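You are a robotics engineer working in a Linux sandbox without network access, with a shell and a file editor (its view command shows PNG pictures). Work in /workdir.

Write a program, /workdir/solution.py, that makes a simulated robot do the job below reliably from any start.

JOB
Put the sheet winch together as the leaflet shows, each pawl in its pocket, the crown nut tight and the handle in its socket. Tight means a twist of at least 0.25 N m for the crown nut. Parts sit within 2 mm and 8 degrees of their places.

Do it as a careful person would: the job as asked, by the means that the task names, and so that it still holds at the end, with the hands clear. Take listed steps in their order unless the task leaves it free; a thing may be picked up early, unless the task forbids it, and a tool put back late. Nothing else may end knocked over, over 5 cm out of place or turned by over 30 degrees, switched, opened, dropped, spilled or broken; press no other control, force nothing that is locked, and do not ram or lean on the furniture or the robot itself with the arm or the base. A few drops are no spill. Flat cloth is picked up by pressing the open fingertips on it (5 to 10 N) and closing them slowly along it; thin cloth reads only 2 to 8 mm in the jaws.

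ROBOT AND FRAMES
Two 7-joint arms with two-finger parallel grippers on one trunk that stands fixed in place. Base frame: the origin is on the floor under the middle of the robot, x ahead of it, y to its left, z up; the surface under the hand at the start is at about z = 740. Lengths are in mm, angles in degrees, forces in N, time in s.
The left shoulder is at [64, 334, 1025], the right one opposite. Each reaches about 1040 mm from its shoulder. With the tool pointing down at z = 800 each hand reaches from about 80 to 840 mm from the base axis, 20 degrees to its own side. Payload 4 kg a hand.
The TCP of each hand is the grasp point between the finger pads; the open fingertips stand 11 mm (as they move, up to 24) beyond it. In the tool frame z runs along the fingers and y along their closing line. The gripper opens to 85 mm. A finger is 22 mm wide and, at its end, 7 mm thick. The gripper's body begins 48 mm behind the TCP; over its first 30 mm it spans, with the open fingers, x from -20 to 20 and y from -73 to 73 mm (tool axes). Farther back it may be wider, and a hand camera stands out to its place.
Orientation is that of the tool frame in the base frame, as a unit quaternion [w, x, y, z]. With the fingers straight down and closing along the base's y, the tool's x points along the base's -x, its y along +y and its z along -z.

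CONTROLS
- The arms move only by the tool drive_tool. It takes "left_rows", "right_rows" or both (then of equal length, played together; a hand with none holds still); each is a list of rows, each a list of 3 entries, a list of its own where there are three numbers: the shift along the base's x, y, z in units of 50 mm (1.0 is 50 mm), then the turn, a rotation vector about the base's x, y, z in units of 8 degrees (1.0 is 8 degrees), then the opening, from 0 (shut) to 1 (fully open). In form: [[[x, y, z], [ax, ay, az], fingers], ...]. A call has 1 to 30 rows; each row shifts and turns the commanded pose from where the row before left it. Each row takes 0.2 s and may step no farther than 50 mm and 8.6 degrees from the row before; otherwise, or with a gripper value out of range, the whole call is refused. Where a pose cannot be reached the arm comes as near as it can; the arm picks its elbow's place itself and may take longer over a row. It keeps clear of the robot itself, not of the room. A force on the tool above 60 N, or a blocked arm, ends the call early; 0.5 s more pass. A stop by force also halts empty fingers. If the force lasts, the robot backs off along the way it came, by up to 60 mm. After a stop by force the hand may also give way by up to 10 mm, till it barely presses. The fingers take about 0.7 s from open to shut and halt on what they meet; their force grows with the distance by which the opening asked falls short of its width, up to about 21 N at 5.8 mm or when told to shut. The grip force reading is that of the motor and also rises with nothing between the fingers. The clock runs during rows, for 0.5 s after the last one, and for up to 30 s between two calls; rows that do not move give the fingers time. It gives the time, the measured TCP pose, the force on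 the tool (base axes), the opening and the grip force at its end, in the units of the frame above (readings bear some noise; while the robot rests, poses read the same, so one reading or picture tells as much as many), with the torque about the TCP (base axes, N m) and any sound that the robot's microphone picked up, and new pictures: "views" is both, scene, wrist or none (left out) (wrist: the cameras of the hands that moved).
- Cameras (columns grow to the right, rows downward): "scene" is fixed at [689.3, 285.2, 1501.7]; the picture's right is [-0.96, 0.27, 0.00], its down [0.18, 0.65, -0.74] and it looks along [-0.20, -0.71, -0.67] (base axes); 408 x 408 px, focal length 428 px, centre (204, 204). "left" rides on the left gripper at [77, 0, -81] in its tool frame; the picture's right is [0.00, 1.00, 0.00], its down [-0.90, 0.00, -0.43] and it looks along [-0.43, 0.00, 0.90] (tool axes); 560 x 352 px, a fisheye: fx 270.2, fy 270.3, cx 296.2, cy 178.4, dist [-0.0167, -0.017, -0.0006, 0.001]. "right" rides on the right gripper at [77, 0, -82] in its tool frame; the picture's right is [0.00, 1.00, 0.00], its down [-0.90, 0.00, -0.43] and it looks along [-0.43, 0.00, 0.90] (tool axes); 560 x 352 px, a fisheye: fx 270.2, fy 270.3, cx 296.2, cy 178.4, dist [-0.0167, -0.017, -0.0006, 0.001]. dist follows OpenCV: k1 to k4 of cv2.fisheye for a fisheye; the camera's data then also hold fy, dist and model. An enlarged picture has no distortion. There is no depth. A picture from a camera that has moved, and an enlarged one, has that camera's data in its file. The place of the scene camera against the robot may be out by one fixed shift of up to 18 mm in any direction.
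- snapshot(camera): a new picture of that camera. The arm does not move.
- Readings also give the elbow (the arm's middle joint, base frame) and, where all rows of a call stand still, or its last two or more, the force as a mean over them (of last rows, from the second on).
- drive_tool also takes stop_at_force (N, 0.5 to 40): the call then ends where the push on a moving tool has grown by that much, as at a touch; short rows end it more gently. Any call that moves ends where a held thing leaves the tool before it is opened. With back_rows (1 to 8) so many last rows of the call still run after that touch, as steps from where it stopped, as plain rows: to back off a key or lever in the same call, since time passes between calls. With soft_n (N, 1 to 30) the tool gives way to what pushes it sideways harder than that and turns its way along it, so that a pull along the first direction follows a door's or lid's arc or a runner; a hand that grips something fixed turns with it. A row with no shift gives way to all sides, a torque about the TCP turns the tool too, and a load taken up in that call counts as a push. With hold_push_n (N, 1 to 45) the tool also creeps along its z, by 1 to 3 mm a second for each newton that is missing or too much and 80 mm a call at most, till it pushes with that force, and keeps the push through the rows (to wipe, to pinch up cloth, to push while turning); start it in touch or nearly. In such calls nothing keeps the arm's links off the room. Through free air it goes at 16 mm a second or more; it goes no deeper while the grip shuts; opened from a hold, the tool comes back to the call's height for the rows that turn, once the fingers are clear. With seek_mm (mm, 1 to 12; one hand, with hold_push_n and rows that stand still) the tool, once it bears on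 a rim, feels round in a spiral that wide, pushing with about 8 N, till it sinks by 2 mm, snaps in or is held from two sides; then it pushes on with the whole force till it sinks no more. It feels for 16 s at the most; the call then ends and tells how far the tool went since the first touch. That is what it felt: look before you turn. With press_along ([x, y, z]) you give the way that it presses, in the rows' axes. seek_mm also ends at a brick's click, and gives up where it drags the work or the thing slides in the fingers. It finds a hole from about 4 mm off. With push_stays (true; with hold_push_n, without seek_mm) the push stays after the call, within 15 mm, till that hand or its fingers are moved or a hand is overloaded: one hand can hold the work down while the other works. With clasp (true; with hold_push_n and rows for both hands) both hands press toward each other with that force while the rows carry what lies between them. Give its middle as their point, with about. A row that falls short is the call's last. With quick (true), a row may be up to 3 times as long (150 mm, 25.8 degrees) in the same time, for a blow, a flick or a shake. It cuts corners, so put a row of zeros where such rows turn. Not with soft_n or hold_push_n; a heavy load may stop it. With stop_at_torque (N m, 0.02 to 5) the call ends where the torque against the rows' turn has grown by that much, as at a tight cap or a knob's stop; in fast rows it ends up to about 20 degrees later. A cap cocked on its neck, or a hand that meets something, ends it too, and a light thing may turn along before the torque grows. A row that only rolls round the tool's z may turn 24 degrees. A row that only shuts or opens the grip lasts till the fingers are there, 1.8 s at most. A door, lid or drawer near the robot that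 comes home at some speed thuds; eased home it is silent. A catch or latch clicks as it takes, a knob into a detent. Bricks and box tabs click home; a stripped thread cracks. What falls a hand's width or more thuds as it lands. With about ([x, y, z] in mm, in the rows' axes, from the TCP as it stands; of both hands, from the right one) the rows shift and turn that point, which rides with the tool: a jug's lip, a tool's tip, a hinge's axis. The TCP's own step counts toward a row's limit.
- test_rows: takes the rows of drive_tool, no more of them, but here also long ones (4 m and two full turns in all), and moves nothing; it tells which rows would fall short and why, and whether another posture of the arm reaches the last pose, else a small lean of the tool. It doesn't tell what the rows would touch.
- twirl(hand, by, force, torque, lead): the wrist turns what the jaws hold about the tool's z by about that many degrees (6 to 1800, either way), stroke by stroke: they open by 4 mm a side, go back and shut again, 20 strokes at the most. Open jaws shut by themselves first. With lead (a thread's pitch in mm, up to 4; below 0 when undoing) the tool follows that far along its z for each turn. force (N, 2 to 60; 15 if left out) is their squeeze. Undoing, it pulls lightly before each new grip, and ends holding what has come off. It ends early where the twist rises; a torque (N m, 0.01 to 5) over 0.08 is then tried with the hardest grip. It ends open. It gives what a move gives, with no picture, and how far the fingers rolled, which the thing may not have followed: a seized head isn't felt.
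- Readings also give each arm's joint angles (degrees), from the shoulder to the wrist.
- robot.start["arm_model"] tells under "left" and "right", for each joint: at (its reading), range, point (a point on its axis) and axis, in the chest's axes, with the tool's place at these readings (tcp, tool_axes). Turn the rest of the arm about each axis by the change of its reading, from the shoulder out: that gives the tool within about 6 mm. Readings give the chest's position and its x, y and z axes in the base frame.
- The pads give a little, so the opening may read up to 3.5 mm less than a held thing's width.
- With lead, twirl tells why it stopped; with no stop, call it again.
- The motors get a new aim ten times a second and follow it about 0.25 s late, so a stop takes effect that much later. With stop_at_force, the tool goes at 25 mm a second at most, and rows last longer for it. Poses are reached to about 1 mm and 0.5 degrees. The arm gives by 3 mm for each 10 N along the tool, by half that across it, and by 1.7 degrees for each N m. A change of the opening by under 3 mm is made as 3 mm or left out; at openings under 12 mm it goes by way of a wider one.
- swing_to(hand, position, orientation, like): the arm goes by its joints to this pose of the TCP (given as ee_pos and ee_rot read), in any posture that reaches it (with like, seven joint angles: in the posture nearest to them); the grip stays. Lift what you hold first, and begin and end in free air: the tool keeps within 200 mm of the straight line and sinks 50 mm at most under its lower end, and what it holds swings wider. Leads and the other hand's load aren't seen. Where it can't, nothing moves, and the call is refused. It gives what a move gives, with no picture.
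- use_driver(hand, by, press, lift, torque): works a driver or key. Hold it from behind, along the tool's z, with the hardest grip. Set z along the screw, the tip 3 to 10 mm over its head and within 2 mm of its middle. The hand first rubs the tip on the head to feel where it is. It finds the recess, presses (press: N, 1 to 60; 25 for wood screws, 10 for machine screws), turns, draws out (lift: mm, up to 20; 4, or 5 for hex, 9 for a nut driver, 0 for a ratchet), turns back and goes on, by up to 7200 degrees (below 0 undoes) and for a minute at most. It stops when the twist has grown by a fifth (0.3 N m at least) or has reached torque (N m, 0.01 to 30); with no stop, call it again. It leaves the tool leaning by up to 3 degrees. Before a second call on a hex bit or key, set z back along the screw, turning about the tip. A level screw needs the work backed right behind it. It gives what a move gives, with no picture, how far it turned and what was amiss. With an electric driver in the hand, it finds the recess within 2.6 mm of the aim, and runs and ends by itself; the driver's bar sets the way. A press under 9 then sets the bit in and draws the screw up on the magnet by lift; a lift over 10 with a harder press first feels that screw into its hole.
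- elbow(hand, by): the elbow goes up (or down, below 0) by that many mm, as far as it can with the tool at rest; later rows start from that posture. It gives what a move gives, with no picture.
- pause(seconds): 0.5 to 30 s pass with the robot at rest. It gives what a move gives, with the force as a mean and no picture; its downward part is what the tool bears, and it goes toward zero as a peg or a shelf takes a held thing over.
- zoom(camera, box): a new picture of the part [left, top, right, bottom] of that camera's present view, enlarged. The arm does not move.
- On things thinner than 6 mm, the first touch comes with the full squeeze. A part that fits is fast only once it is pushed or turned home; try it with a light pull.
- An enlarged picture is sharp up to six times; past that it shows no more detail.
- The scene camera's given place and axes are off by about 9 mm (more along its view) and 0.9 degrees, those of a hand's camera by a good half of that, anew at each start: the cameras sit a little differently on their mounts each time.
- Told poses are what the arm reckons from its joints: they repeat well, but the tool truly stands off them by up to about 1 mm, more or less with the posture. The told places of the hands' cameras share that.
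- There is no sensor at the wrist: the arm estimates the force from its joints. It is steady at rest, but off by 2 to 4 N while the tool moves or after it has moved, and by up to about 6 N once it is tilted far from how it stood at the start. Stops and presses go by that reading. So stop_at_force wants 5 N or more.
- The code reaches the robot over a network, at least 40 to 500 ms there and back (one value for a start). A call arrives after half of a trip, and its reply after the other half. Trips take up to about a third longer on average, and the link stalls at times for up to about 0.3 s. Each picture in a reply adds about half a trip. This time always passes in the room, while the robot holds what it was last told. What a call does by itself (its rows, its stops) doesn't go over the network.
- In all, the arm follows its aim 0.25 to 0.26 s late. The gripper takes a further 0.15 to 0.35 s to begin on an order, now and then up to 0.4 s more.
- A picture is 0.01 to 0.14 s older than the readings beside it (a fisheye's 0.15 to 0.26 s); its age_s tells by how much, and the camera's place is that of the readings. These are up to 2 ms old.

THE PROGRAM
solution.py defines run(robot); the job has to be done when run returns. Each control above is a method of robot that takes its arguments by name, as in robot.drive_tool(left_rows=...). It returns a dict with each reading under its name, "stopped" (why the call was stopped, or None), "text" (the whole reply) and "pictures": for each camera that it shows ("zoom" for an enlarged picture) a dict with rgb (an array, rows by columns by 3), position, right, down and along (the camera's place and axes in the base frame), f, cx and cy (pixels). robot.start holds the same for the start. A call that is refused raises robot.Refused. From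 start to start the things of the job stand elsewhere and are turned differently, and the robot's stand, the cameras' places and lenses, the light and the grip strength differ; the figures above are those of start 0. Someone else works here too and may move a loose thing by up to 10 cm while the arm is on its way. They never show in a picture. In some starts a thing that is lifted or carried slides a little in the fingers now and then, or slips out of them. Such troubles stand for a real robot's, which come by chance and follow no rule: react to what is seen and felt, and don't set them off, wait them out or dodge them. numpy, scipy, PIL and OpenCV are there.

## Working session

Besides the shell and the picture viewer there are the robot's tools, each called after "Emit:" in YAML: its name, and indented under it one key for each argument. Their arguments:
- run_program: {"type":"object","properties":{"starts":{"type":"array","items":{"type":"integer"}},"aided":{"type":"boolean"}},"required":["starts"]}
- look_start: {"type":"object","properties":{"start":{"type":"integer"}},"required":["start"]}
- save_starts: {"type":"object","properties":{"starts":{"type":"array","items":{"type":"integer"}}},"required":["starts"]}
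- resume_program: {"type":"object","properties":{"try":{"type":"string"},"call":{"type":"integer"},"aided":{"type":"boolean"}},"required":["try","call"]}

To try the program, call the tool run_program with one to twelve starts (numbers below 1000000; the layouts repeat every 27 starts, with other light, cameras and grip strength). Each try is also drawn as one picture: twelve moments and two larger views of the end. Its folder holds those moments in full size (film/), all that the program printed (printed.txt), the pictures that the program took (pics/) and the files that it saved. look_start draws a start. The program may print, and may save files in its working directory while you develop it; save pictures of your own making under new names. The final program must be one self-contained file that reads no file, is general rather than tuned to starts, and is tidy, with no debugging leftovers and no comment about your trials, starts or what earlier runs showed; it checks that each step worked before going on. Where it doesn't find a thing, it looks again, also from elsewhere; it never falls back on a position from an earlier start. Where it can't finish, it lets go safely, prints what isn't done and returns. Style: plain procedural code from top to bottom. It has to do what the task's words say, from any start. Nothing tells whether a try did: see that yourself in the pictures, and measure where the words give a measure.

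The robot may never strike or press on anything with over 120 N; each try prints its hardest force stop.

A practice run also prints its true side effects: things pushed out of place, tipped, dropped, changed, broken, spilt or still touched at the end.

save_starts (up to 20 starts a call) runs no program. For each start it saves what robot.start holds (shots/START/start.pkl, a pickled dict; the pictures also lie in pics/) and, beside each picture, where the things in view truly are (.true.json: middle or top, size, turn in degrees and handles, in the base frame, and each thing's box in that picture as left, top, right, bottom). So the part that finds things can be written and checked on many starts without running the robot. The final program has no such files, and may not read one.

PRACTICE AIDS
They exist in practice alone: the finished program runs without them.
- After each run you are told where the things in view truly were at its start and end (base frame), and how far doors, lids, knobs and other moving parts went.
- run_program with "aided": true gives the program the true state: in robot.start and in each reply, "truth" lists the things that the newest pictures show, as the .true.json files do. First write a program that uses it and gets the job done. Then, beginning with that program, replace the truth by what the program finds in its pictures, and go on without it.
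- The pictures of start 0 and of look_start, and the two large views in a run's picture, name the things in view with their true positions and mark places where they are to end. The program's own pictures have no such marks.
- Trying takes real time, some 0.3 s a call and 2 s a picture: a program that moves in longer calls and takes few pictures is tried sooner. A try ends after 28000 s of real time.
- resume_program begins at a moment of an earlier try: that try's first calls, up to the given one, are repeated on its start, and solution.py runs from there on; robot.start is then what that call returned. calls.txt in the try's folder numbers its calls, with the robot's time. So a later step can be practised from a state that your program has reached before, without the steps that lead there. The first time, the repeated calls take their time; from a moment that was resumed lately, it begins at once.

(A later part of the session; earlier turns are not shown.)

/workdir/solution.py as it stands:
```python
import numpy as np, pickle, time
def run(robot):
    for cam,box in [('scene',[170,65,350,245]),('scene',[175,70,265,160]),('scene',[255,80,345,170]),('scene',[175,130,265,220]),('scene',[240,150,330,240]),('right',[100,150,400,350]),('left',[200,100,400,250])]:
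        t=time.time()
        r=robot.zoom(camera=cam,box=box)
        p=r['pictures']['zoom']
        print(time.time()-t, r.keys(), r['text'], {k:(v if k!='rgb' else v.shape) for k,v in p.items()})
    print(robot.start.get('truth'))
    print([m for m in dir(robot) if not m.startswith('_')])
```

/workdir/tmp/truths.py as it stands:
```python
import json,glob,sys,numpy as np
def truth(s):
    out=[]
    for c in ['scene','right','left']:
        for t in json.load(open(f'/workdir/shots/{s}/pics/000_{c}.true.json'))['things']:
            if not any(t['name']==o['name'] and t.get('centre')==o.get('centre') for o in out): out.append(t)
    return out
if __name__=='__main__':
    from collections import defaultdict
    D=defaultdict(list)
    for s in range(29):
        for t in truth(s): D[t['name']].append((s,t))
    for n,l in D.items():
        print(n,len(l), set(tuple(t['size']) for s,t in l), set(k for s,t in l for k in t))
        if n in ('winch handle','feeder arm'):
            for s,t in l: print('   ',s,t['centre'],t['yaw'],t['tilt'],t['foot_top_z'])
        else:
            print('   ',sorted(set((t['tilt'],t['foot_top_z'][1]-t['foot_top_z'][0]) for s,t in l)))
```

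View /workdir/runs/004_start9/film.png

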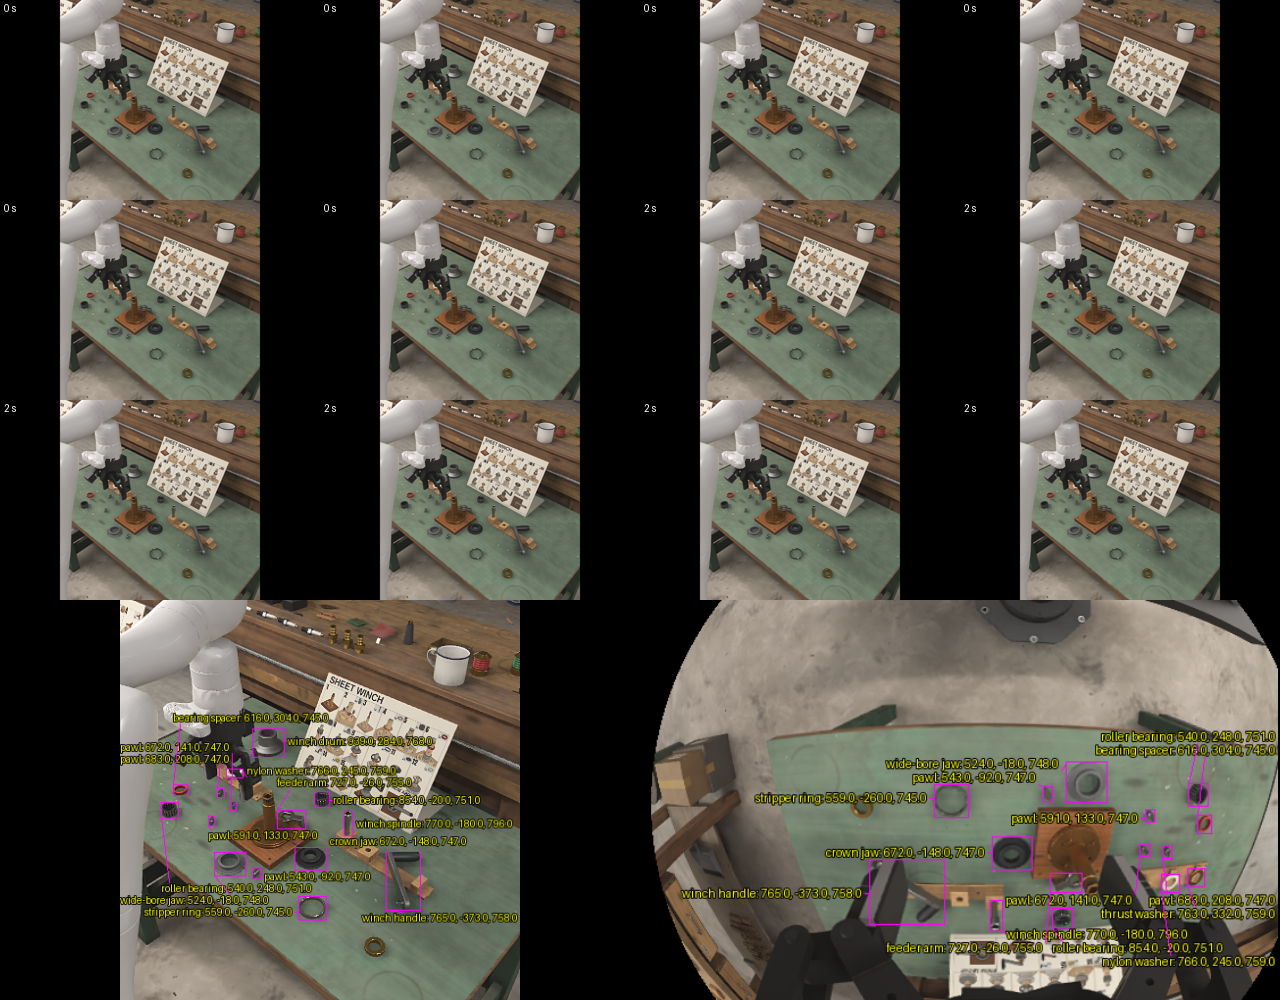

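```bash
cd /workdir; cat > tmp/mont.py <<'E'
#!/usr/bin/env python3
import sys
from PIL import Image, ImageDraw
import os
out=sys.argv[1]; cols=int(sys.argv[2]); sc=float(sys.argv[3]); fs=sys.argv[4:]
ims=[Image.open(f).convert('RGB') for f in fs]
ims=[i.resize((int(i.width*sc),int(i.height*sc)),Image.LANCZOS) for i in ims]
W=max(i.width for i in ims);H=max(i.height for i in ims)
rows=(len(ims)+cols-1)//cols
o=Image.new('RGB',(W*cols,H*rows))
d=ImageDraw.Draw(o)
for k,i in enumerate(ims):
    o.paste(i,(k%cols*W,k//cols*H)); d.text((k%cols*W+2,k//cols*H+2),os.path.basename(fs[k])[:-4],fill=(255,255,0))
o.save(out)
E
chmod +x tmp/mont.py; tmp/mont.py tmp/m.png 2 1.8 runs/004_start9/pics/00[2-5]_zoom.png
```

```text
(no output)
```

View /workdir/tmp/m.png

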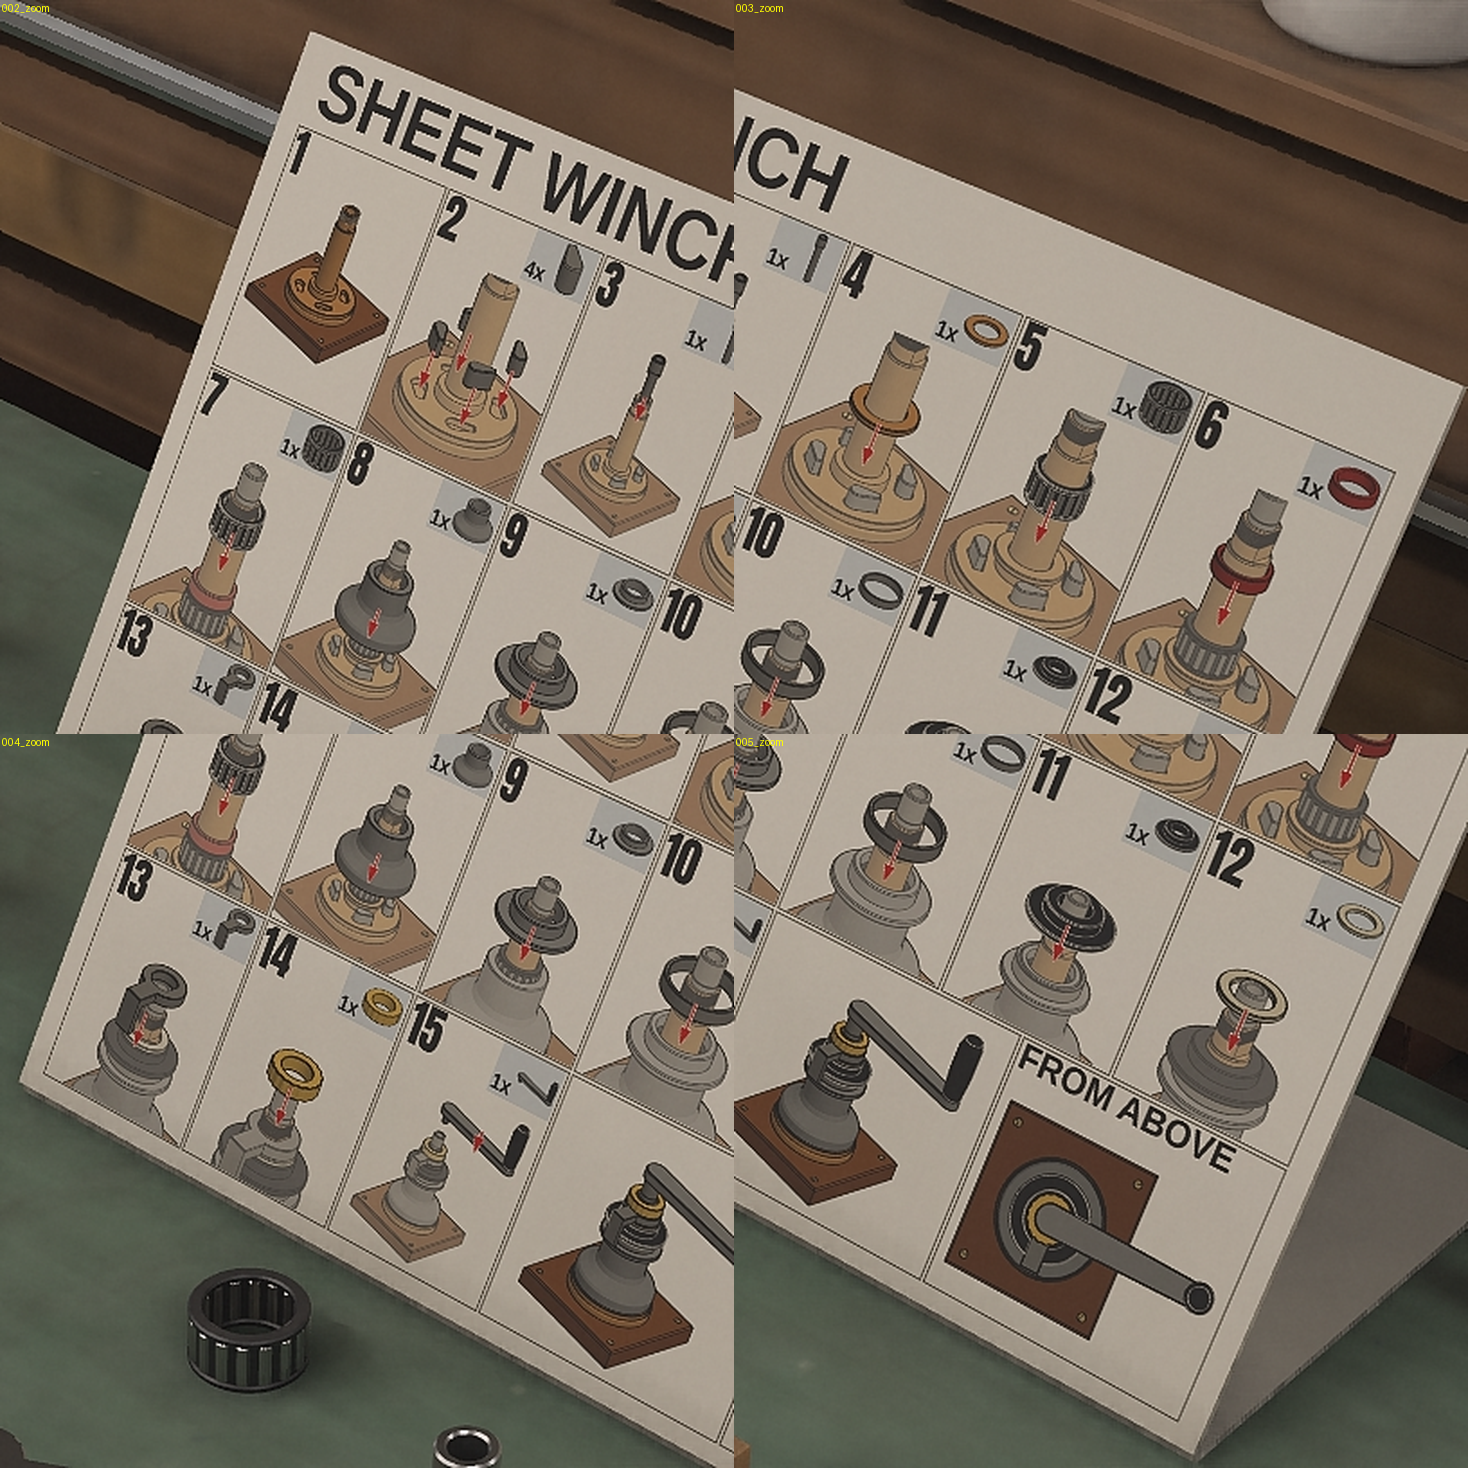

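```bash
cd /workdir; mkdir -p dev; cat > dev/xlib.py <<'E'
import numpy as np, pickle, time, cv2
from scipy.spatial.transform import Rotation as Rot
DOWN=np.diag([-1.,1,-1])
S={}
def rz(a): return Rot.from_euler('z',a,degrees=True).as_matrix()
def ry(a): return Rot.from_euler('y',a,degrees=True).as_matrix()
def rx(a): return Rot.from_euler('x',a,degrees=True).as_matrix()
def init(robot):
    S['robot']=robot; S['last']=dict(robot.start); S['open']={'left':1.,'right':1.}; S['pics']=[]
def upd(r):
    S['last'].update(r); return r
def pose(h):
    q=S['last'][h+'_ee_rot']
    return np.array(S['last'][h+'_ee_pos'],float), Rot.from_quat([q[1],q[2],q[3],q[0]]).as_matrix()
def rows_to(h,p,R=None,op=None,step=45.,turn=8.,n=None):
    p0,R0=pose(h)
    if R is None: R=R0
    if op is not None: S['open'][h]=op
    d=np.array(p,float)-p0; rv=Rot.from_matrix(R@R0.T).as_rotvec(degrees=True)
    if n is None: n=int(max(1,np.ceil(np.linalg.norm(d)/step),np.ceil(np.linalg.norm(rv)/turn)))
    return [[list(d/n/50),list(rv/n/8),S['open'][h]] for i in range(n)]
def show(h,tag=''):
    L=S['last']
    print(tag,'t',L['t'],L[h+'_ee_pos'],L[h+'_ee_rot'],'F',L[h+'_wrist_force'],'M',L[h+'_moment'],'w',L[h+'_gripper_width'],L[h+'_grip_force'],'q',L[h+'_joint angles'],L['stopped'])
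def move(h,p,R=None,op=None,step=45.,turn=8.,n=None,still=0,**kw):
    rows=rows_to(h,p,R,op,step,turn,n)+[[[0,0,0],[0,0,0],S['open'][h]]]*still
    while rows:
        t=time.time()
        r=upd(S['robot'].drive_tool(**{h+'_rows':rows[:30]},**kw)); rows=rows[30:]
        show(h,'move %s (%.1fs)'%(np.round(p,1),time.time()-t))
        if r['stopped']: break
    return r
def proj(c,P):
    P=np.atleast_2d(P)-c['position']
    x,y,z=P@c['right'],P@c['down'],P@c['along']
    if c.get('model')=='fisheye':
        r=np.hypot(x,y)+1e-9; th=np.arctan2(r,z); k=c['dist']
        td=th*(1+k[0]*th**2+k[1]*th**4+k[2]*th**6+k[3]*th**8)
        return np.c_[c['cx']+c['f']*td*x/r,c['cy']+c['fy']*td*y/r]
    return np.c_[c['cx']+c['f']*x/z,c['cy']+c['f']*y/z]
def snap(h,tag=''):
    r=S['robot'].snapshot(camera=h); c=dict(r['pictures'][h]); c['tag']=tag; c['cam']=h
    if h!='scene': c['tcp']=pose(h)
    c['truth']=r.get('truth')
    S['pics'].append(c); S['cam'+h]=c
    return c
def zoom(h,P,size,tag=''):
    c=S['cam'+h]; u=proj(c,P)[0]; half=c['f']*size/2/np.linalg.norm(np.array(P)-c['position'])
    H,W=c['rgb'].shape[:2]
    half=min(half,H/2-1); u=np.clip(u,half,[W-half,H-half])
    box=[int(round(v)) for v in (u[0]-half,u[1]-half,u[0]+half,u[1]+half)]
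    r=S['robot'].zoom(camera=h,box=box); z=dict(r['pictures']['zoom']); z['tag']=tag; z['box']=box; z['cam']=h
    if h!='scene': z['tcp']=pose(h)
    z['truth']=r.get('truth')
    S['pics'].append(z); return z
def view(h,P,dist,yaw=0,lean=0,**kw):
    "camera axis aimed at P; lean 0 = tool vertical; lean -25.5 = camera vertical"
    R=rz(yaw)@ry(-lean)@DOWN
    p=np.array(P,float)-R@(np.array([77,0,-81.])+dist*np.array([-.43,0,.903]))
    return move(h,p,R,still=1,**kw)
def save(name='pics.pkl'):
    pickle.dump(S['pics'],open(name,'wb'))
E
cat > dev/e1.py <<'E'
def run(robot):
    init(robot)
    h='right'
    move('left',[350,450,1100])
    B=np.array([640,0,770.])
    r=view(h,B,330,0,0); print(r['text'])
    snap(h); zoom(h,B+[0,0,30],220)
    view(h,B,350,0,-25.5)
    snap(h); zoom(h,B,200); zoom(h,B,120)
    view(h,B+[0,0,60],230,0,35)
    snap(h); zoom(h,B+[0,0,40],200); zoom(h,B+[0,0,90],80)
    view(h,B+[0,0,60],230,60,35)
    snap(h); zoom(h,B+[0,0,40],200); zoom(h,B+[0,0,90],80)
    move(h,[600,-50,1050],ry(-20)@DOWN)
    move(h,[780,-20,1000],ry(-25)@DOWN)
    c=snap(h)
    for y in (0,110,220):
        for x in (100,220,340):
            r=robot.zoom(camera=h,box=[x,y,x+130,y+130])
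    print(c['truth'])
    save()
E
cat dev/xlib.py dev/e1.py > solution.py
```

```text
(no output)
```

Emit:
run_program:
  starts: [9]
  aided: true

```text
start 9: the program ran to its end; ended at 23 s after 28 calls; force stops 0; side effects: none; picture: runs/005_start9/film.png
truly, at the start (base frame, mm): pawl middle [543.0, -92.0, 747.0], turned 109.0 degrees; pawl middle [591.0, 133.0, 747.0], turned -58.0 degrees; pawl middle [683.0, 208.0, 747.0], turned -70.0 degrees; pawl middle [672.0, 141.0, 747.0], turned 140.0 degrees; winch spindle middle [770.0, -180.0, 796.0], turned -90.0 degrees; thrust washer middle [763.0, 332.0, 759.0], turned -87.0 degrees; roller bearing middle [854.0, -20.0, 751.0], turned -144.0 degrees; bearing spacer middle [616.0, 304.0, 745.0], turned -58.0 degrees; roller bearing middle [540.0, 248.0, 751.0], turned -160.0 degrees; winch drum middle [939.0, 284.0, 768.0], turned 54.0 degrees; wide-bore jaw middle [524.0, -18.0, 748.0], turned -111.0 degrees; stripper ring middle [559.0, -260.0, 745.0], turned -144.0 degrees; crown jaw middle [672.0, -148.0, 747.0], turned -69.0 degrees; nylon washer middle [766.0, 245.0, 759.0], turned -90.0 degrees; feeder arm middle [727.0, -26.0, 755.0], turned 22.0 degrees; winch handle middle [765.0, -373.0, 758.0], turned 51.0 degrees
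truly, at the end (base frame, mm): pawl middle [543.0, -92.0, 747.0], turned 109.0 degrees; pawl middle [591.0, 133.0, 747.0], turned -58.0 degrees; pawl middle [683.0, 208.0, 747.0], turned -70.0 degrees; pawl middle [672.0, 141.0, 747.0], turned 140.0 degrees; winch spindle middle [770.0, -180.0, 796.0], turned -90.0 degrees; thrust washer middle [763.0, 332.0, 759.0], turned -87.0 degrees; roller bearing middle [854.0, -20.0, 751.0], turned -144.0 degrees; bearing spacer middle [616.0, 304.0, 745.0], turned -58.0 degrees; roller bearing middle [540.0, 248.0, 751.0], turned -160.0 degrees; winch drum middle [939.0, 284.0, 768.0], turned 54.0 degrees; wide-bore jaw middle [524.0, -18.0, 748.0], turned -111.0 degrees; stripper ring middle [559.0, -260.0, 745.0], turned -144.0 degrees; crown jaw middle [672.0, -148.0, 747.0], turned -69.0 degrees; nylon washer middle [766.0, 245.0, 759.0], turned -90.0 degrees; feeder arm middle [727.0, -26.0, 755.0], turned 22.0 degrees; winch handle middle [765.0, -373.0, 758.0], turned 51.0 degrees
85.1 0.1 q [4.8, 40.0, -57.3, 68.6, 49.6, 76.4, 121.3] None
move [ 780  -20 1000] (1.0s) t 20.6 [779.5, -20.3, 1000.2] [0.213, 0.0, 0.977, -0.002] F [-0.1, -0.8, 2.1] M [0.07, 0.06, 0.26] w 85.1 0.1 q [18.9, 62.3, -49.6, 26.0, 58.5, 80.4, 141.4] None
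[{'name': 'pawl', 'centre': [543.0, -92.0, 747.0], 'size': [12.0, 23.0, 15.0], 'yaw': 109.0, 'tilt': 0, 'foot_top_z': [740.0, 755.0]}, {'name': 'pawl', 'centre': [591.0, 133.0, 747.0], 'size': [12.0, 23.0, 15.0], 'yaw': -58.0, 'tilt': 0, 'foot_top_z': [740.0, 755.0]}, {'name': 'pawl', 'centre': [683.0, 208.0, 747.0], 'size': [12.0, 23.0, 15.0], 'yaw': -70.0, 'tilt': 0, 'foot_top_z': [740.0, 755.0]}, {'name': 'pawl', 'centre': [672.0, 141.0, 747.0], 'size': [12.0, 23.0, 15.0], 'yaw': 140.0, 'tilt': 0, 'foot_top_z': [740.0, 755.0]}, {'name': 'winch spindle', 'centre': [770.0, -180.0, 796.0], 'size': [20.0, 20.0, 97.0], 'yaw': -90.0, 'tilt': 0, 'foot_top_z': [748.0, 845.0]}, {'name': 'thrust washer', 'centre': [763.0, 332.0, 759.0], 'size': [51.0, 51.0, 4.0], 'yaw': -87.0, 'tilt': 0, 'foot_top_z': [757.0, 761.0]}, {'name': 'roller bearing', 'centre': [854.0, -20.0, 751.0], 'size': [41.0, 41.0, 22.0], 'yaw': -144.0, 'tilt': 0, 'foot_top_z': [740.0, 762.0]}, {'name': 'bearing spacer', 'centre': [616.0, 304.0, 745.0], 'size': [39.0, 39.0, 10.0], 'yaw': -58.0, 'tilt': 0, 'foot_top_z': [740.0, 750.0]}, {'name': 'roller bearing', 'centre': [540.0, 248.0, 751.0], 'size': [41.0, 41.0, 22.0], 'yaw': -160.0, 'tilt': 0, 'foot_top_z': [740.0, 762.0]}, {'name': 'winch drum', 'centre': [939.0, 284.0, 768.0], 'size': [98.0, 98.0, 57.0], 'yaw': 54.0, 'tilt': 0, 'foot_top_z': [740.0, 797.0]}, {'name': 'wide-bore jaw', 'centre': [524.0, -18.0, 748.0], 'size': [76.0, 76.0, 16.0], 'yaw': -111.0, 'tilt': 0, 'foot_top_z': [740.0, 756.0]}, {'name': 'stripper ring', 'centre': [559.0, -260.0, 745.0], 'size': [60.0, 60.0, 10.0], 'yaw': -144.0, 'tilt': 0, 'foot_top_z': [740.0, 750.0]}, {'name': 'crown jaw', 'centre': [672.0, -148.0, 747.0], 'size': [76.0, 76.0, 14.0], 'yaw': -69.0, 'tilt': 0, 'foot_top_z':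 [740.0, 754.0]}, {'name': 'nylon washer', 'centre': [766.0, 245.0, 759.0], 'size': [48.0, 48.0, 4.0], 'yaw': -90.0, 'tilt': 0, 'foot_top_z': [757.0, 761.0]}, {'name': 'feeder arm', 'centre': [727.0, -26.0, 755.0], 'size': [46.0, 70.0, 35.0], 'yaw': 22.0, 'tilt': 5, 'foot_top_z': [734.0, 775.0]}, {'name': 'winch handle', 'centre': [765.0, -373.0, 758.0], 'size': [178.0, 28.0, 96.0], 'yaw': 51.0, 'tilt': 95, 'foot_top_z': [738.0, 778.0]}]
```

```bash
cd /workdir; ls runs/005_start9 runs/005_start9/pics | grep -v json | tr '\n' ' '; grep -v "^\[{" runs/005_start9/printed.txt; tmp/mont.py tmp/m.png 3 1 $(ls runs/005_start9/pics/*zoom.png | head -7) $(ls runs/005_start9/pics/*right.png | sed -n '2p;6p')
```

```text
runs/005_start9: calls.txt film film.png pics pics.pkl printed.txt solution.py  runs/005_start9/pics: 000_left.png 000_right.png 000_scene.png 004_right.png 005_zoom.png 007_right.png 008_zoom.png 009_zoom.png 012_right.png 013_zoom.png 014_zoom.png 016_right.png 017_zoom.png 018_zoom.png 022_right.png 023_zoom.png 024_zoom.png 025_zoom.png 026_zoom.png 027_zoom.png 028_zoom.png 029_zoom.png 030_zoom.png 031_zoom.png move [ 350  450 1100] (2.1s) t 3.8 [350.2, 449.0, 1100.1] [-0.003, 0.001, 1.0, -0.001] F [-0.1, 1.2, 0.5] M [-0.13, -0.03, 0.05] w 85.1 0.0 q [-91.1, 26.5, -100.5, 94.6, 25.9, 90.8, 169.7] None
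move [575.1   0.  987. ] (1.3s) t 6.2 [575.2, 0.2, 986.9] [0.0, 0.002, 1.0, 0.001] F [1.2, -0.5, 0.4] M [0.17, 0.07, 0.13] w 85.1 0.0 q [18.6, 50.0, -39.4, 48.4, 29.1, 89.0, 132.8] None
t: 6.2
left_ee_pos: [350.1, 449.0, 1100.1]
left_ee_rot: [-0.003, 0.001, 1.0, -0.001]
left_wrist_force: [0.1, 1.0, 1.4]
left_moment: [-0.08, -0.05, 0.07]
left_gripper_width: 85.1
left_grip_force: 0.0
left_joint angles: [-91.1, 26.5, -100.5, 94.6, 25.9, 90.8, 169.7]
left_elbow: [43.8, 512.0, 1404.0]
right_ee_pos: [575.2, 0.2, 986.9]
right_ee_rot: [0.0, 0.002, 1.0, 0.001]
right_wrist_force: [1.2, -0.5, 0.4]
right_moment: [0.17, 0.07, 0.13]
right_gripper_width: 85.1
right_grip_force: 0.0
right_joint angles: [18.6, 50.0, -39.4, 48.4, 29.1, 89.0, 132.8]
right_elbow: [364.7, -234.1, 1297.9]
right joints allow a turn about the tool's z of: [340.0, -50.0]
chest position: [-0.0, 0.1, 1024.8]
chest axes: [[1.0, 0.0001, 0.0], [-0.0001, 1.0, 0.0], [0.0, 0.0, 1.0]]
move [ 674.9    0.  1013.8] (1.2s) t 8.7 [608.5, -0.2, 995.9] [-0.075, -0.001, 0.997, 0.001] F [-0.1, -0.4, -0.7] M [0.08, -0.18, 0.12] w 85.1 0.1 q [27.7, 66.6, -36.2, 5.2, 30.1, 116.4, 147.3] None
move [549.4   0.  921.2] (1.7s) t 12.3 [548.6, 0.1, 921.7] [0.302, 0.001, 0.953, -0.002] F [1.0, -0.8, 0.3] M [0.06, 0.22, 0.25] w 85.1 0.2 q [36.2, 32.7, -15.7, 99.8, 60.7, 39.6, 86.3] None
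move [594.7 -78.5 921.2] (1.5s) t 15.8 [595.5, -79.2, 921.2] [0.261, -0.476, 0.826, 0.149] F [0.1, 2.6, -0.5] M [-0.36, -0.03, 0.01] w 85.1 0.2 q [-28.0, 59.2, -78.5, 98.3, 63.6, 41.0, 174.7] None
move [ 600  -50 1050] (1.3s) t 18.9 [600.3, -48.5, 1049.5] [0.174, -0.002, 0.985, 0.003] F [0.2, -1.1, 1.4] M [0.21, 0.07, 0.3] w 85.1 0.1 q [4.8, 40.0, -57.3, 68.6, 49.6, 76.4, 121.3] None
move [ 780  -20 1000] (1.0s) t 20.6 [779.5, -20.3, 1000.2] [0.213, 0.0, 0.977, -0.002] F [-0.1, -0.8, 2.1] M [0.07, 0.06, 0.26] w 85.1 0.1 q [18.9, 62.3, -49.6, 26.0, 58.5, 80.4, 141.4] None
```

View /workdir/tmp/m.png

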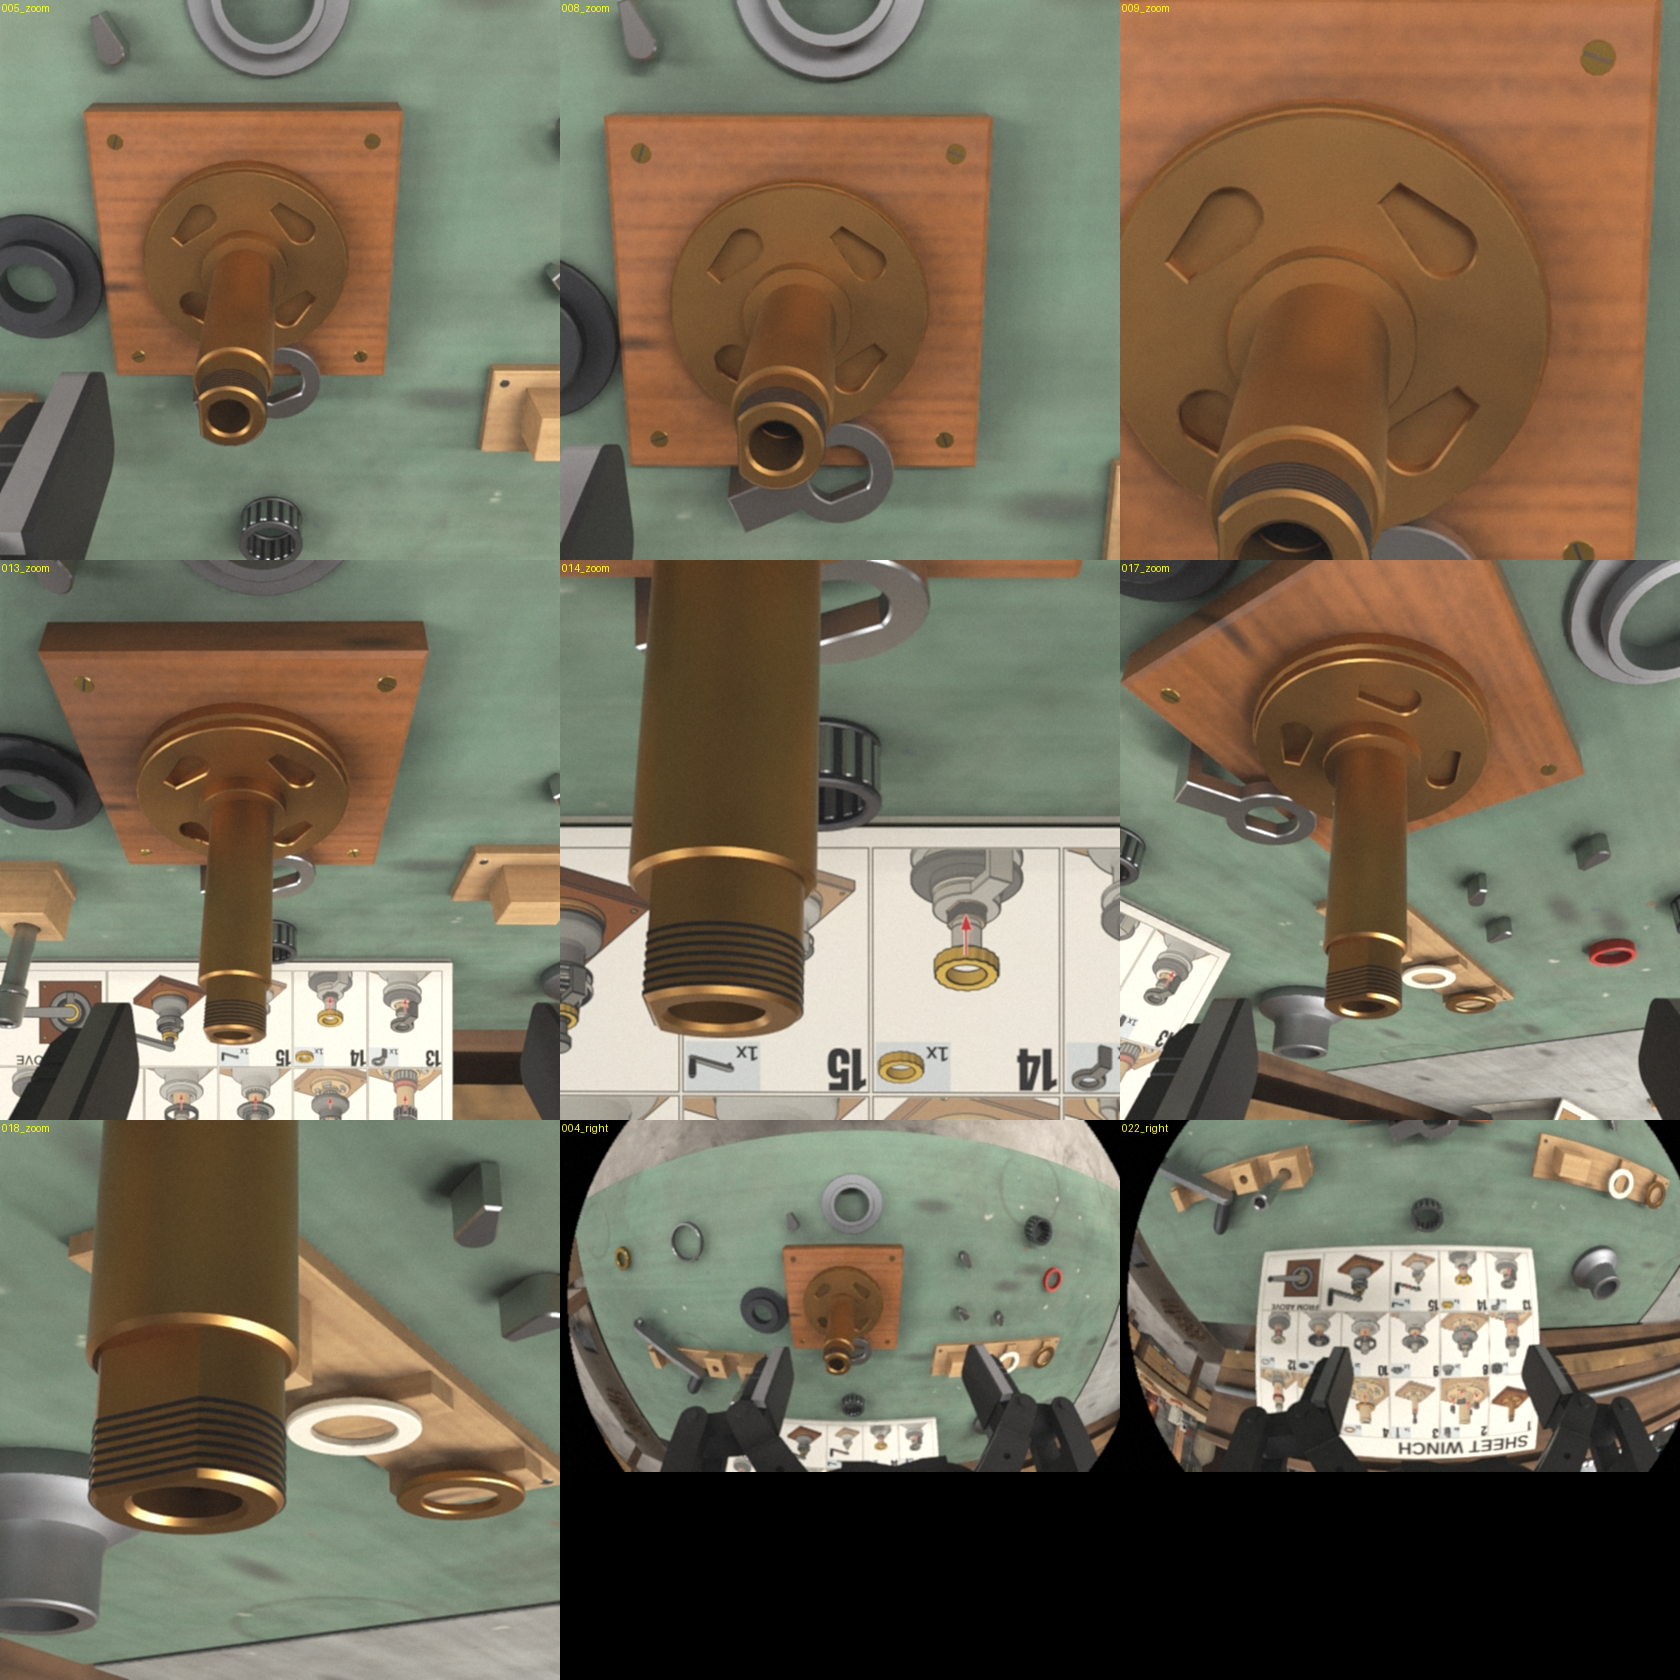

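```bash
cd /workdir; python3 -c "
from PIL import Image
o=Image.new('RGB',(1680,560))
for k,n in enumerate([28,27,26]):
    o.paste(Image.open(f'runs/005_start9/pics/0{n}_zoom.png').rotate(180),(k*560,0))
o.save('tmp/m.png')"
python3 - <<'E'
import pickle,numpy as np,sys
sys.path.insert(0,'/workdir/tmp')
from truths import truth
for s in range(27):
    d=pickle.load(open(f'/workdir/shots/{s}/start.pkl','rb'))
    T=truth(s)
    sp=[t for t in T if t['name']=='winch spindle'][0]
    a=np.radians(sp['yaw']+90); R=np.array([[np.cos(a),-np.sin(a)],[np.sin(a),np.cos(a)]])
    loc=lambda t:np.round(R.T@(np.array(t['centre'][:2])-sp['centre'][:2])+[130,-180]).astype(int).tolist()
    g=lambda n:[loc(t) for t in T if t['name']==n]
    print(s,sp['centre'],sp['yaw']+90,'base~',np.round(sp['centre'][:2]-R@[130,-180]),'tw',g('thrust washer'),'nw',g('nylon washer'),'drum',g('winch drum'),'j7',d['left_joint angles'][6],d['right_joint angles'][6],d['chest position'][2],d['pictures']['left']['f'],d['pictures']['left']['cx'],d['pictures']['right']['f'])
E
```

```text
0 [488.0, -672.0, 796.0] -45.0 base~ [ 523. -453.] tw [[119, 325]] nw [[122, 237]] drum [[-144, 219]] j7 135.5 -133.7 1024.8 270.2 296.2 270.2
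1 [707.0, 453.0, 796.0] 45.0 base~ [488. 488.] tw [[116, 326]] nw [[119, 245]] drum [[-91, 374]] j7 -150.0 132.2 1024.8 270.2 296.2 270.2
2 [778.0, 382.0, 796.0] 45.0 base~ [559. 417.] tw [[123, 328]] nw [[114, 249]] drum [[-59, 406]] j7 -136.3 130.6 1024.7 270.2 296.2 270.2
3 [770.0, -280.0, 796.0] 0.0 base~ [ 640. -100.] tw [[120, 324]] nw [[120, 245]] drum [[8, 398]] j7 150.4 147.7 1024.7 270.2 296.2 270.2
4 [770.0, -230.0, 796.0] 0.0 base~ [640. -50.] tw [[123, 333]] nw [[120, 245]] drum [[-20, 381]] j7 144.6 141.5 1024.7 270.2 296.2 270.2
5 [770.0, -180.0, 796.0] 0.0 base~ [640.   0.] tw [[120, 333]] nw [[120, 245]] drum [[-87, 368]] j7 134.4 142.0 1024.7 270.2 296.2 270.2
6 [770.0, -180.0, 796.0] 0.0 base~ [640.   0.] tw [[120, 330]] nw [[118, 242]] drum [[-8, 354]] j7 163.7 142.3 1024.8 270.2 296.2 270.2
7 [770.0, -230.0, 796.0] 0.0 base~ [640. -50.] tw [[118, 333]] nw [[116, 240]] drum [[-100, 388]] j7 158.9 145.2 1024.7 270.2 296.2 270.2
8 [770.0, -80.0, 796.0] 0.0 base~ [640. 100.] tw [[120, 330]] nw [[114, 251]] drum [[-78, 388]] j7 131.8 138.2 1025.0 270.2 296.2 270.2
9 [770.0, -180.0, 796.0] 0.0 base~ [640.   0.] tw [[123, 332]] nw [[126, 245]] drum [[299, 284]] j7 150.7 149.1 1024.8 270.2 296.2 270.2
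10 [770.0, -180.0, 796.0] 0.0 base~ [640.   0.] tw [[120, 330]] nw [[115, 253]] drum [[-25, 295]] j7 147.4 145.0 1024.6 270.2 296.2 270.2
11 [770.0, -280.0, 796.0] 0.0 base~ [ 640. -100.] tw [[121, 325]] nw [[120, 245]] drum [[14, 395]] j7 139.2 140.6 1024.9 270.2 296.2 270.2
12 [770.0, -180.0, 796.0] 0.0 base~ [640.   0.] tw [[120, 330]] nw [[126, 240]] drum [[-13, 300]] j7 145.5 148.2 1024.6 270.2 296.2 270.2
13 [707.0, 453.0, 796.0] 45.0 base~ [488. 488.] tw [[119, 330]] nw [[119, 245]] drum [[-93, 237]] j7 -142.1 133.6 1024.8 270.2 296.2 270.2
14 [742.0, 417.0, 796.0] 45.0 base~ [523. 452.] tw [[120, 331]] nw [[115, 251]] drum [[-109, 287]] j7 -140.1 132.9 1024.8 270.2 296.2 270.2
15 [770.0, -280.0, 796.0] 0.0 base~ [ 640. -100.] tw [[120, 330]] nw [[120, 240]] drum [[-104, 369]] j7 142.6 137.7 1025.0 270.2 296.2 270.2
16 [770.0, -230.0, 796.0] 0.0 base~ [640. -50.] tw [[125, 323]] nw [[120, 245]] drum [[138, -41]] j7 143.2 147.2 1024.8 270.2 296.2 270.2
17 [770.0, -280.0, 796.0] 0.0 base~ [ 640. -100.] tw [[120, 330]] nw [[121, 238]] drum [[-87, 283]] j7 140.5 140.9 1024.8 270.2 296.2 270.2
18 [523.0, -707.0, 796.0] -45.0 base~ [ 558. -488.] tw [[120, 331]] nw [[119, 246]] drum [[-23, 297]] j7 135.6 -138.8 1024.6 270.2 296.2 270.2
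19 [770.0, -280.0, 796.0] 0.0 base~ [ 640. -100.] tw [[117, 337]] nw [[117, 241]] drum [[-28, 299]] j7 133.4 142.4 1025.0 270.2 296.2 270.2
20 [770.0, -180.0, 796.0] 0.0 base~ [640.   0.] tw [[120, 330]] nw [[120, 245]] drum [[-84, 313]] j7 148.8 142.2 1024.9 270.2 296.2 270.2
21 [770.0, -280.0, 796.0] 0.0 base~ [ 640. -100.] tw [[120, 330]] nw [[120, 248]] drum [[-25, 303]] j7 141.6 143.8 1024.7 270.2 296.2 270.2
22 [770.0, -180.0, 796.0] 0.0 base~ [640.   0.] tw [[120, 330]] nw [[120, 245]] drum [[-30, 251]] j7 146.7 142.7 1024.8 270.2 296.2 270.2
23 [770.0, -180.0, 796.0] 0.0 base~ [640.   0.] tw [[120, 330]] nw [[120, 245]] drum [[-60, 319]] j7 146.3 142.3 1024.8 270.2 296.2 270.2
24 [770.0, -280.0, 796.0] 0.0 base~ [ 640. -100.] tw [[118, 330]] nw [[120, 245]] drum [[-68, 404]] j7 147.4 138.2 1024.9 270.2 296.2 270.2
25 [770.0, -180.0, 796.0] 0.0 base~ [640.   0.] tw [[125, 328]] nw [[120, 245]] drum [[-13, 257]] j7 153.6 143.8 1024.8 270.2 296.2 270.2
26 [770.0, -180.0, 796.0] 0.0 base~ [640.   0.] tw [[120, 330]] nw [[127, 235]] drum [[-59, 258]] j7 146.9 141.8 1024.8 270.2 296.2 270.2
```

View /workdir/tmp/m.png

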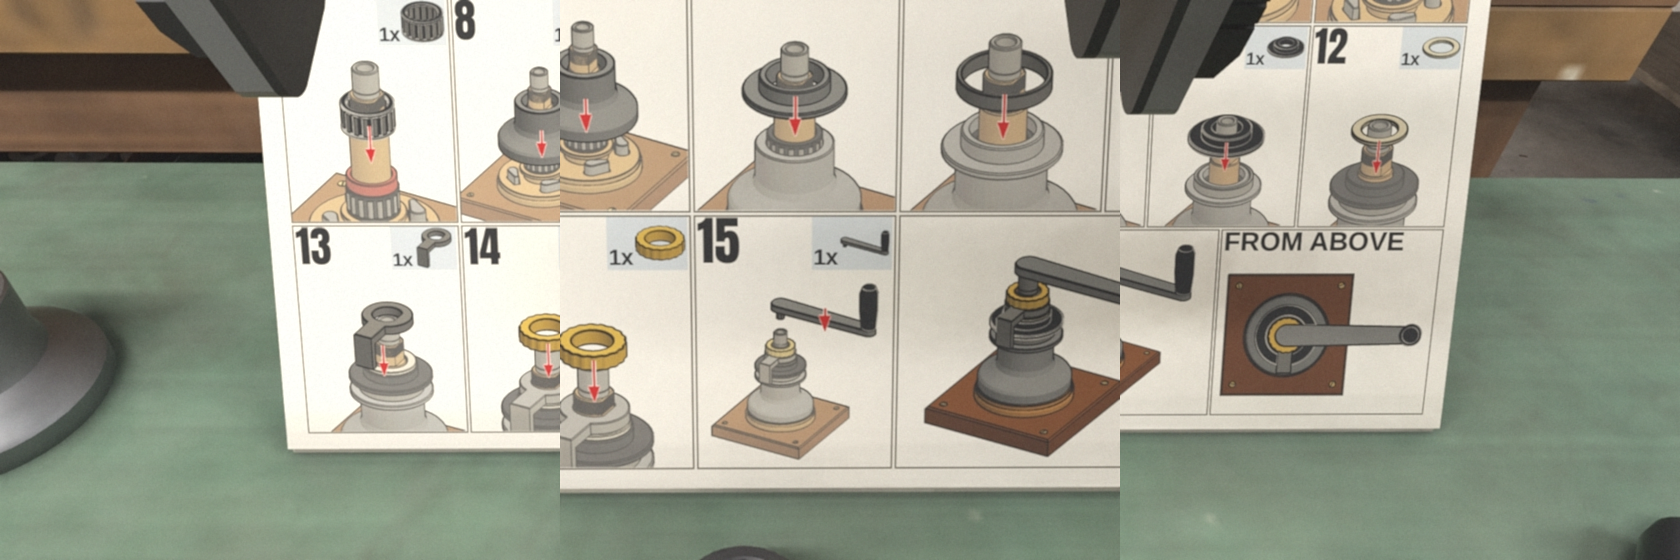

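```bash
cd /workdir; cat >> dev/xlib.py <<'E'
import builtins
LOG=open('log.txt','w')
def print(*a): builtins.print(*a,file=LOG,flush=True)
def fk(h,q):
    m=S['robot'].start['arm_model'][h]
    R=np.eye(3); t=np.array(S['robot'].start['chest position'],float); ax=[];pt=[]
    for i in range(7):
        a=np.array(m['axis'][i]); a=a/np.linalg.norm(a); p=np.array(m['point'][i])
        ax.append(R@a); pt.append(R@p+t)
        Q=Rot.from_rotvec(a*np.radians(q[i]-m['at'][i])).as_matrix()
        t=t+R@(p-Q@p); R=R@Q
    return R@np.array(m['tcp'])+t, R@np.array(m['tool_axes']).T, np.array(ax), np.array(pt)
def heading(h,p,R):
    "roll of the tool relative to 'camera outward', after taking out the lean"
    sh=np.array([60,330 if h=='left' else -330]); w=(p-309.5*R[:,2])[:2]-sh
    ax=np.cross(R[:,2],[0,0,-1.]); s=np.linalg.norm(ax)
    lean=ax/max(s,1e-9)*np.arctan2(s,-R[2,2])
    x=Rot.from_rotvec(lean).as_matrix()@R[:,0]
    b=np.degrees(np.arctan2(w[1],w[0]))
    return -lean, b+(np.degrees(np.arctan2(x[1],x[0]))-b+180)%360-180
def goto(h,p,R,op=None,still=1,**kw):
    p=np.array(p,float); p0,R0=pose(h)
    if op is not None: S['open'][h]=op
    l0,y0=heading(h,p0,R0); l1,y1=heading(h,p,R)
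    n=int(np.ceil(max(1,np.linalg.norm(p-p0)/45,np.hypot(abs(y1-y0)*1.1,1.3*np.degrees(np.linalg.norm(l1-l0)))/7.5)))
    rows=[]; Rp=R0
    for i in range(1,n+1):
        f=i/n; Ri=Rot.from_rotvec(l0+(l1-l0)*f).as_matrix()@rz(y0+(y1-y0)*f+180)@DOWN
        rows.append([list((p-p0)/n/50),list(Rot.from_matrix(Ri@Rp.T).as_rotvec(degrees=True)/8),S['open'][h]]); Rp=Ri
    rows+=[[[0,0,0],[0,0,0],S['open'][h]]]*still
    while rows:
        t=time.time()
        r=upd(S['robot'].drive_tool(**{h+'_rows':rows[:30]},**kw)); rows=rows[30:]
        show(h,'goto %s (%.1fs)'%(np.round(p,1),time.time()-t))
        if r['stopped']: break
    return r
def view(h,P,dist,yaw=0,lean=0,**kw):
    R=rz(yaw)@ry(-lean)@DOWN
    p=np.array(P,float)-R@(np.array([77,0,-81.])+dist*np.array([-.43,0,.903]))
    return goto(h,p,R,still=2,**kw)
def grip(h,op,n=3,**kw):
    S['open'][h]=op
    r=upd(S['robot'].drive_tool(**{h+'_rows':[[[0,0,0],[0,0,0],op]]*n},**kw)); show(h,'grip'); return r
E
cat > dev/e2.py <<'E'
def run(robot):
    init(robot)
    T=robot.start['truth']
    get=lambda n:[np.array(t['centre']) for t in T if t['name']==n]
    goto('left',[400,450,1050],rz(180)@DOWN)
    h='right'
    B=np.array([640,-50,790.])
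    goto(h,[500,-200,1050],rz(180)@DOWN)
    for yaw,lean,d in [(200,-25,260),(120,0,280),(290,0,280),(350,25,290),(60,25,290),(60,-0,280)]:
        view(h,B,d,yaw,lean); snap(h,'base'); zoom(h,B,220,'base'); zoom(h,B+[0,0,-25],110,'disc'); zoom(h,B+[0,0,75],50,'top')
    # gripper seen by the other hand
    goto(h,[500,-250,1050],rz(90)@DOWN)
    goto(h,[500,-200,1000],rz(180)@DOWN)
    snap('scene','grip'); zoom('scene',[500,-200,1120],350,'grip')
    for op in (1,.7,.45,.2,0):
        grip(h,op,6); snap(h,'fing%.2f'%op); p,R=pose(h); zoom(h,p,125,'fing%.2f'%op); S['pics'][-1]['w']=S['last'][h+'_gripper_width']
    G=np.array([500,-200,1080.])
    view('left',G,380,-90,64.5)
    for yaw,op in [(180,0),(270,0),(270,.5),(270,1),(90,1)]:
        goto(h,[500,-200,1000],rz(yaw)@DOWN,op=op,still=6)
        snap('left','grip'); z=zoom('left',G+[0,0,40],330,'grip'); z['other']=pose(h); z=zoom('left',G-[0,0,30],170,'grip'); z['other']=pose(h)
    goto('left',[400,450,1050],rz(180)@DOWN)
    for h,names in [('right',['winch spindle','wide-bore jaw','stripper ring','crown jaw','winch handle','roller bearing']),('left',['feeder arm','pawl','winch drum','nylon washer','thrust washer','bearing spacer'])]:
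        sh=np.array([60,330 if h=='left' else -330])
        for n in names:
            P=min(get(n),key=lambda P:np.linalg.norm(P[:2]-sh)); b=np.degrees(np.arctan2(*(P[:2]-sh)[::-1]))
            size=max([t['size'] for t in T if t['name']==n][0])*1.35+8
            for yaw,lean,d in [(b+180,-25,290),(b+45,25,380)]:
                view(h,P,d,yaw,lean); snap(h,n); zoom(h,P,size,n)
                if n=='winch spindle': zoom(h,P+[0,0,40],40,n)
        goto(h,[400,sh[1]*1.3,1050],rz(180)@DOWN)
    save()
E
cat dev/xlib.py dev/e2.py > solution.py
```

```text
(no output)
```

Emit:
run_program:
  starts: [4]
  aided: true

```text
start 4: the program ran to its end; ended at 227 s after 151 calls; force stops 0; side effects: none; picture: runs/006_start4/film.png
truly, at the start (base frame, mm): pawl middle [621.0, 203.0, 747.0], turned 111.0 degrees; pawl middle [526.0, 74.0, 747.0], turned 86.0 degrees; pawl middle [665.0, 184.0, 747.0], turned -162.0 degrees; pawl middle [574.0, 232.0, 747.0], turned -142.0 degrees; winch spindle middle [770.0, -230.0, 796.0], turned -90.0 degrees; thrust washer middle [763.0, 283.0, 759.0], turned -93.0 degrees; roller bearing middle [657.0, -178.0, 751.0], turned 114.0 degrees; bearing spacer middle [890.0, 327.0, 745.0], turned -164.0 degrees; roller bearing middle [918.0, 220.0, 751.0], turned 123.0 degrees; winch drum middle [620.0, 331.0, 768.0], turned -60.0 degrees; wide-bore jaw middle [836.0, -76.0, 748.0], turned -8.0 degrees; stripper ring middle [501.0, -183.0, 745.0], turned -158.0 degrees; crown jaw middle [535.0, -396.0, 747.0], turned -174.0 degrees; nylon washer middle [760.0, 195.0, 759.0], turned -90.0 degrees; feeder arm middle [612.0, 51.0, 745.0], turned -177.0 degrees; winch handle middle [586.0, -336.0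, 781.0], turned 126.0 degrees
truly, at the end (base frame, mm): pawl middle [621.0, 203.0, 747.0], turned 111.0 degrees; pawl middle [526.0, 74.0, 747.0], turned 86.0 degrees; pawl middle [665.0, 184.0, 747.0], turned -162.0 degrees; pawl middle [574.0, 232.0, 747.0], turned -142.0 degrees; thrust washer middle [763.0, 283.0, 759.0], turned -93.0 degrees; roller bearing middle [657.0, -178.0, 751.0], turned 114.0 degrees; bearing spacer middle [890.0, 327.0, 745.0], turned -164.0 degrees; roller bearing middle [918.0, 220.0, 751.0], turned 123.0 degrees; winch drum middle [620.0, 331.0, 768.0], turned -60.0 degrees; wide-bore jaw middle [836.0, -76.0, 748.0], turned -8.0 degrees; stripper ring middle [501.0, -183.0, 745.0], turned -158.0 degrees; crown jaw middle [535.0, -396.0, 747.0], turned -174.0 degrees; nylon washer middle [760.0, 195.0, 759.0], turned -90.0 degrees; feeder arm middle [612.0, 51.0, 745.0], turned -177.0 degrees; winch handle middle [586.0, -336.0, 781.0], turned 126.0 degrees; crown nut middle [659.0, -258.0, 745.0], turned 130.0 degrees
```

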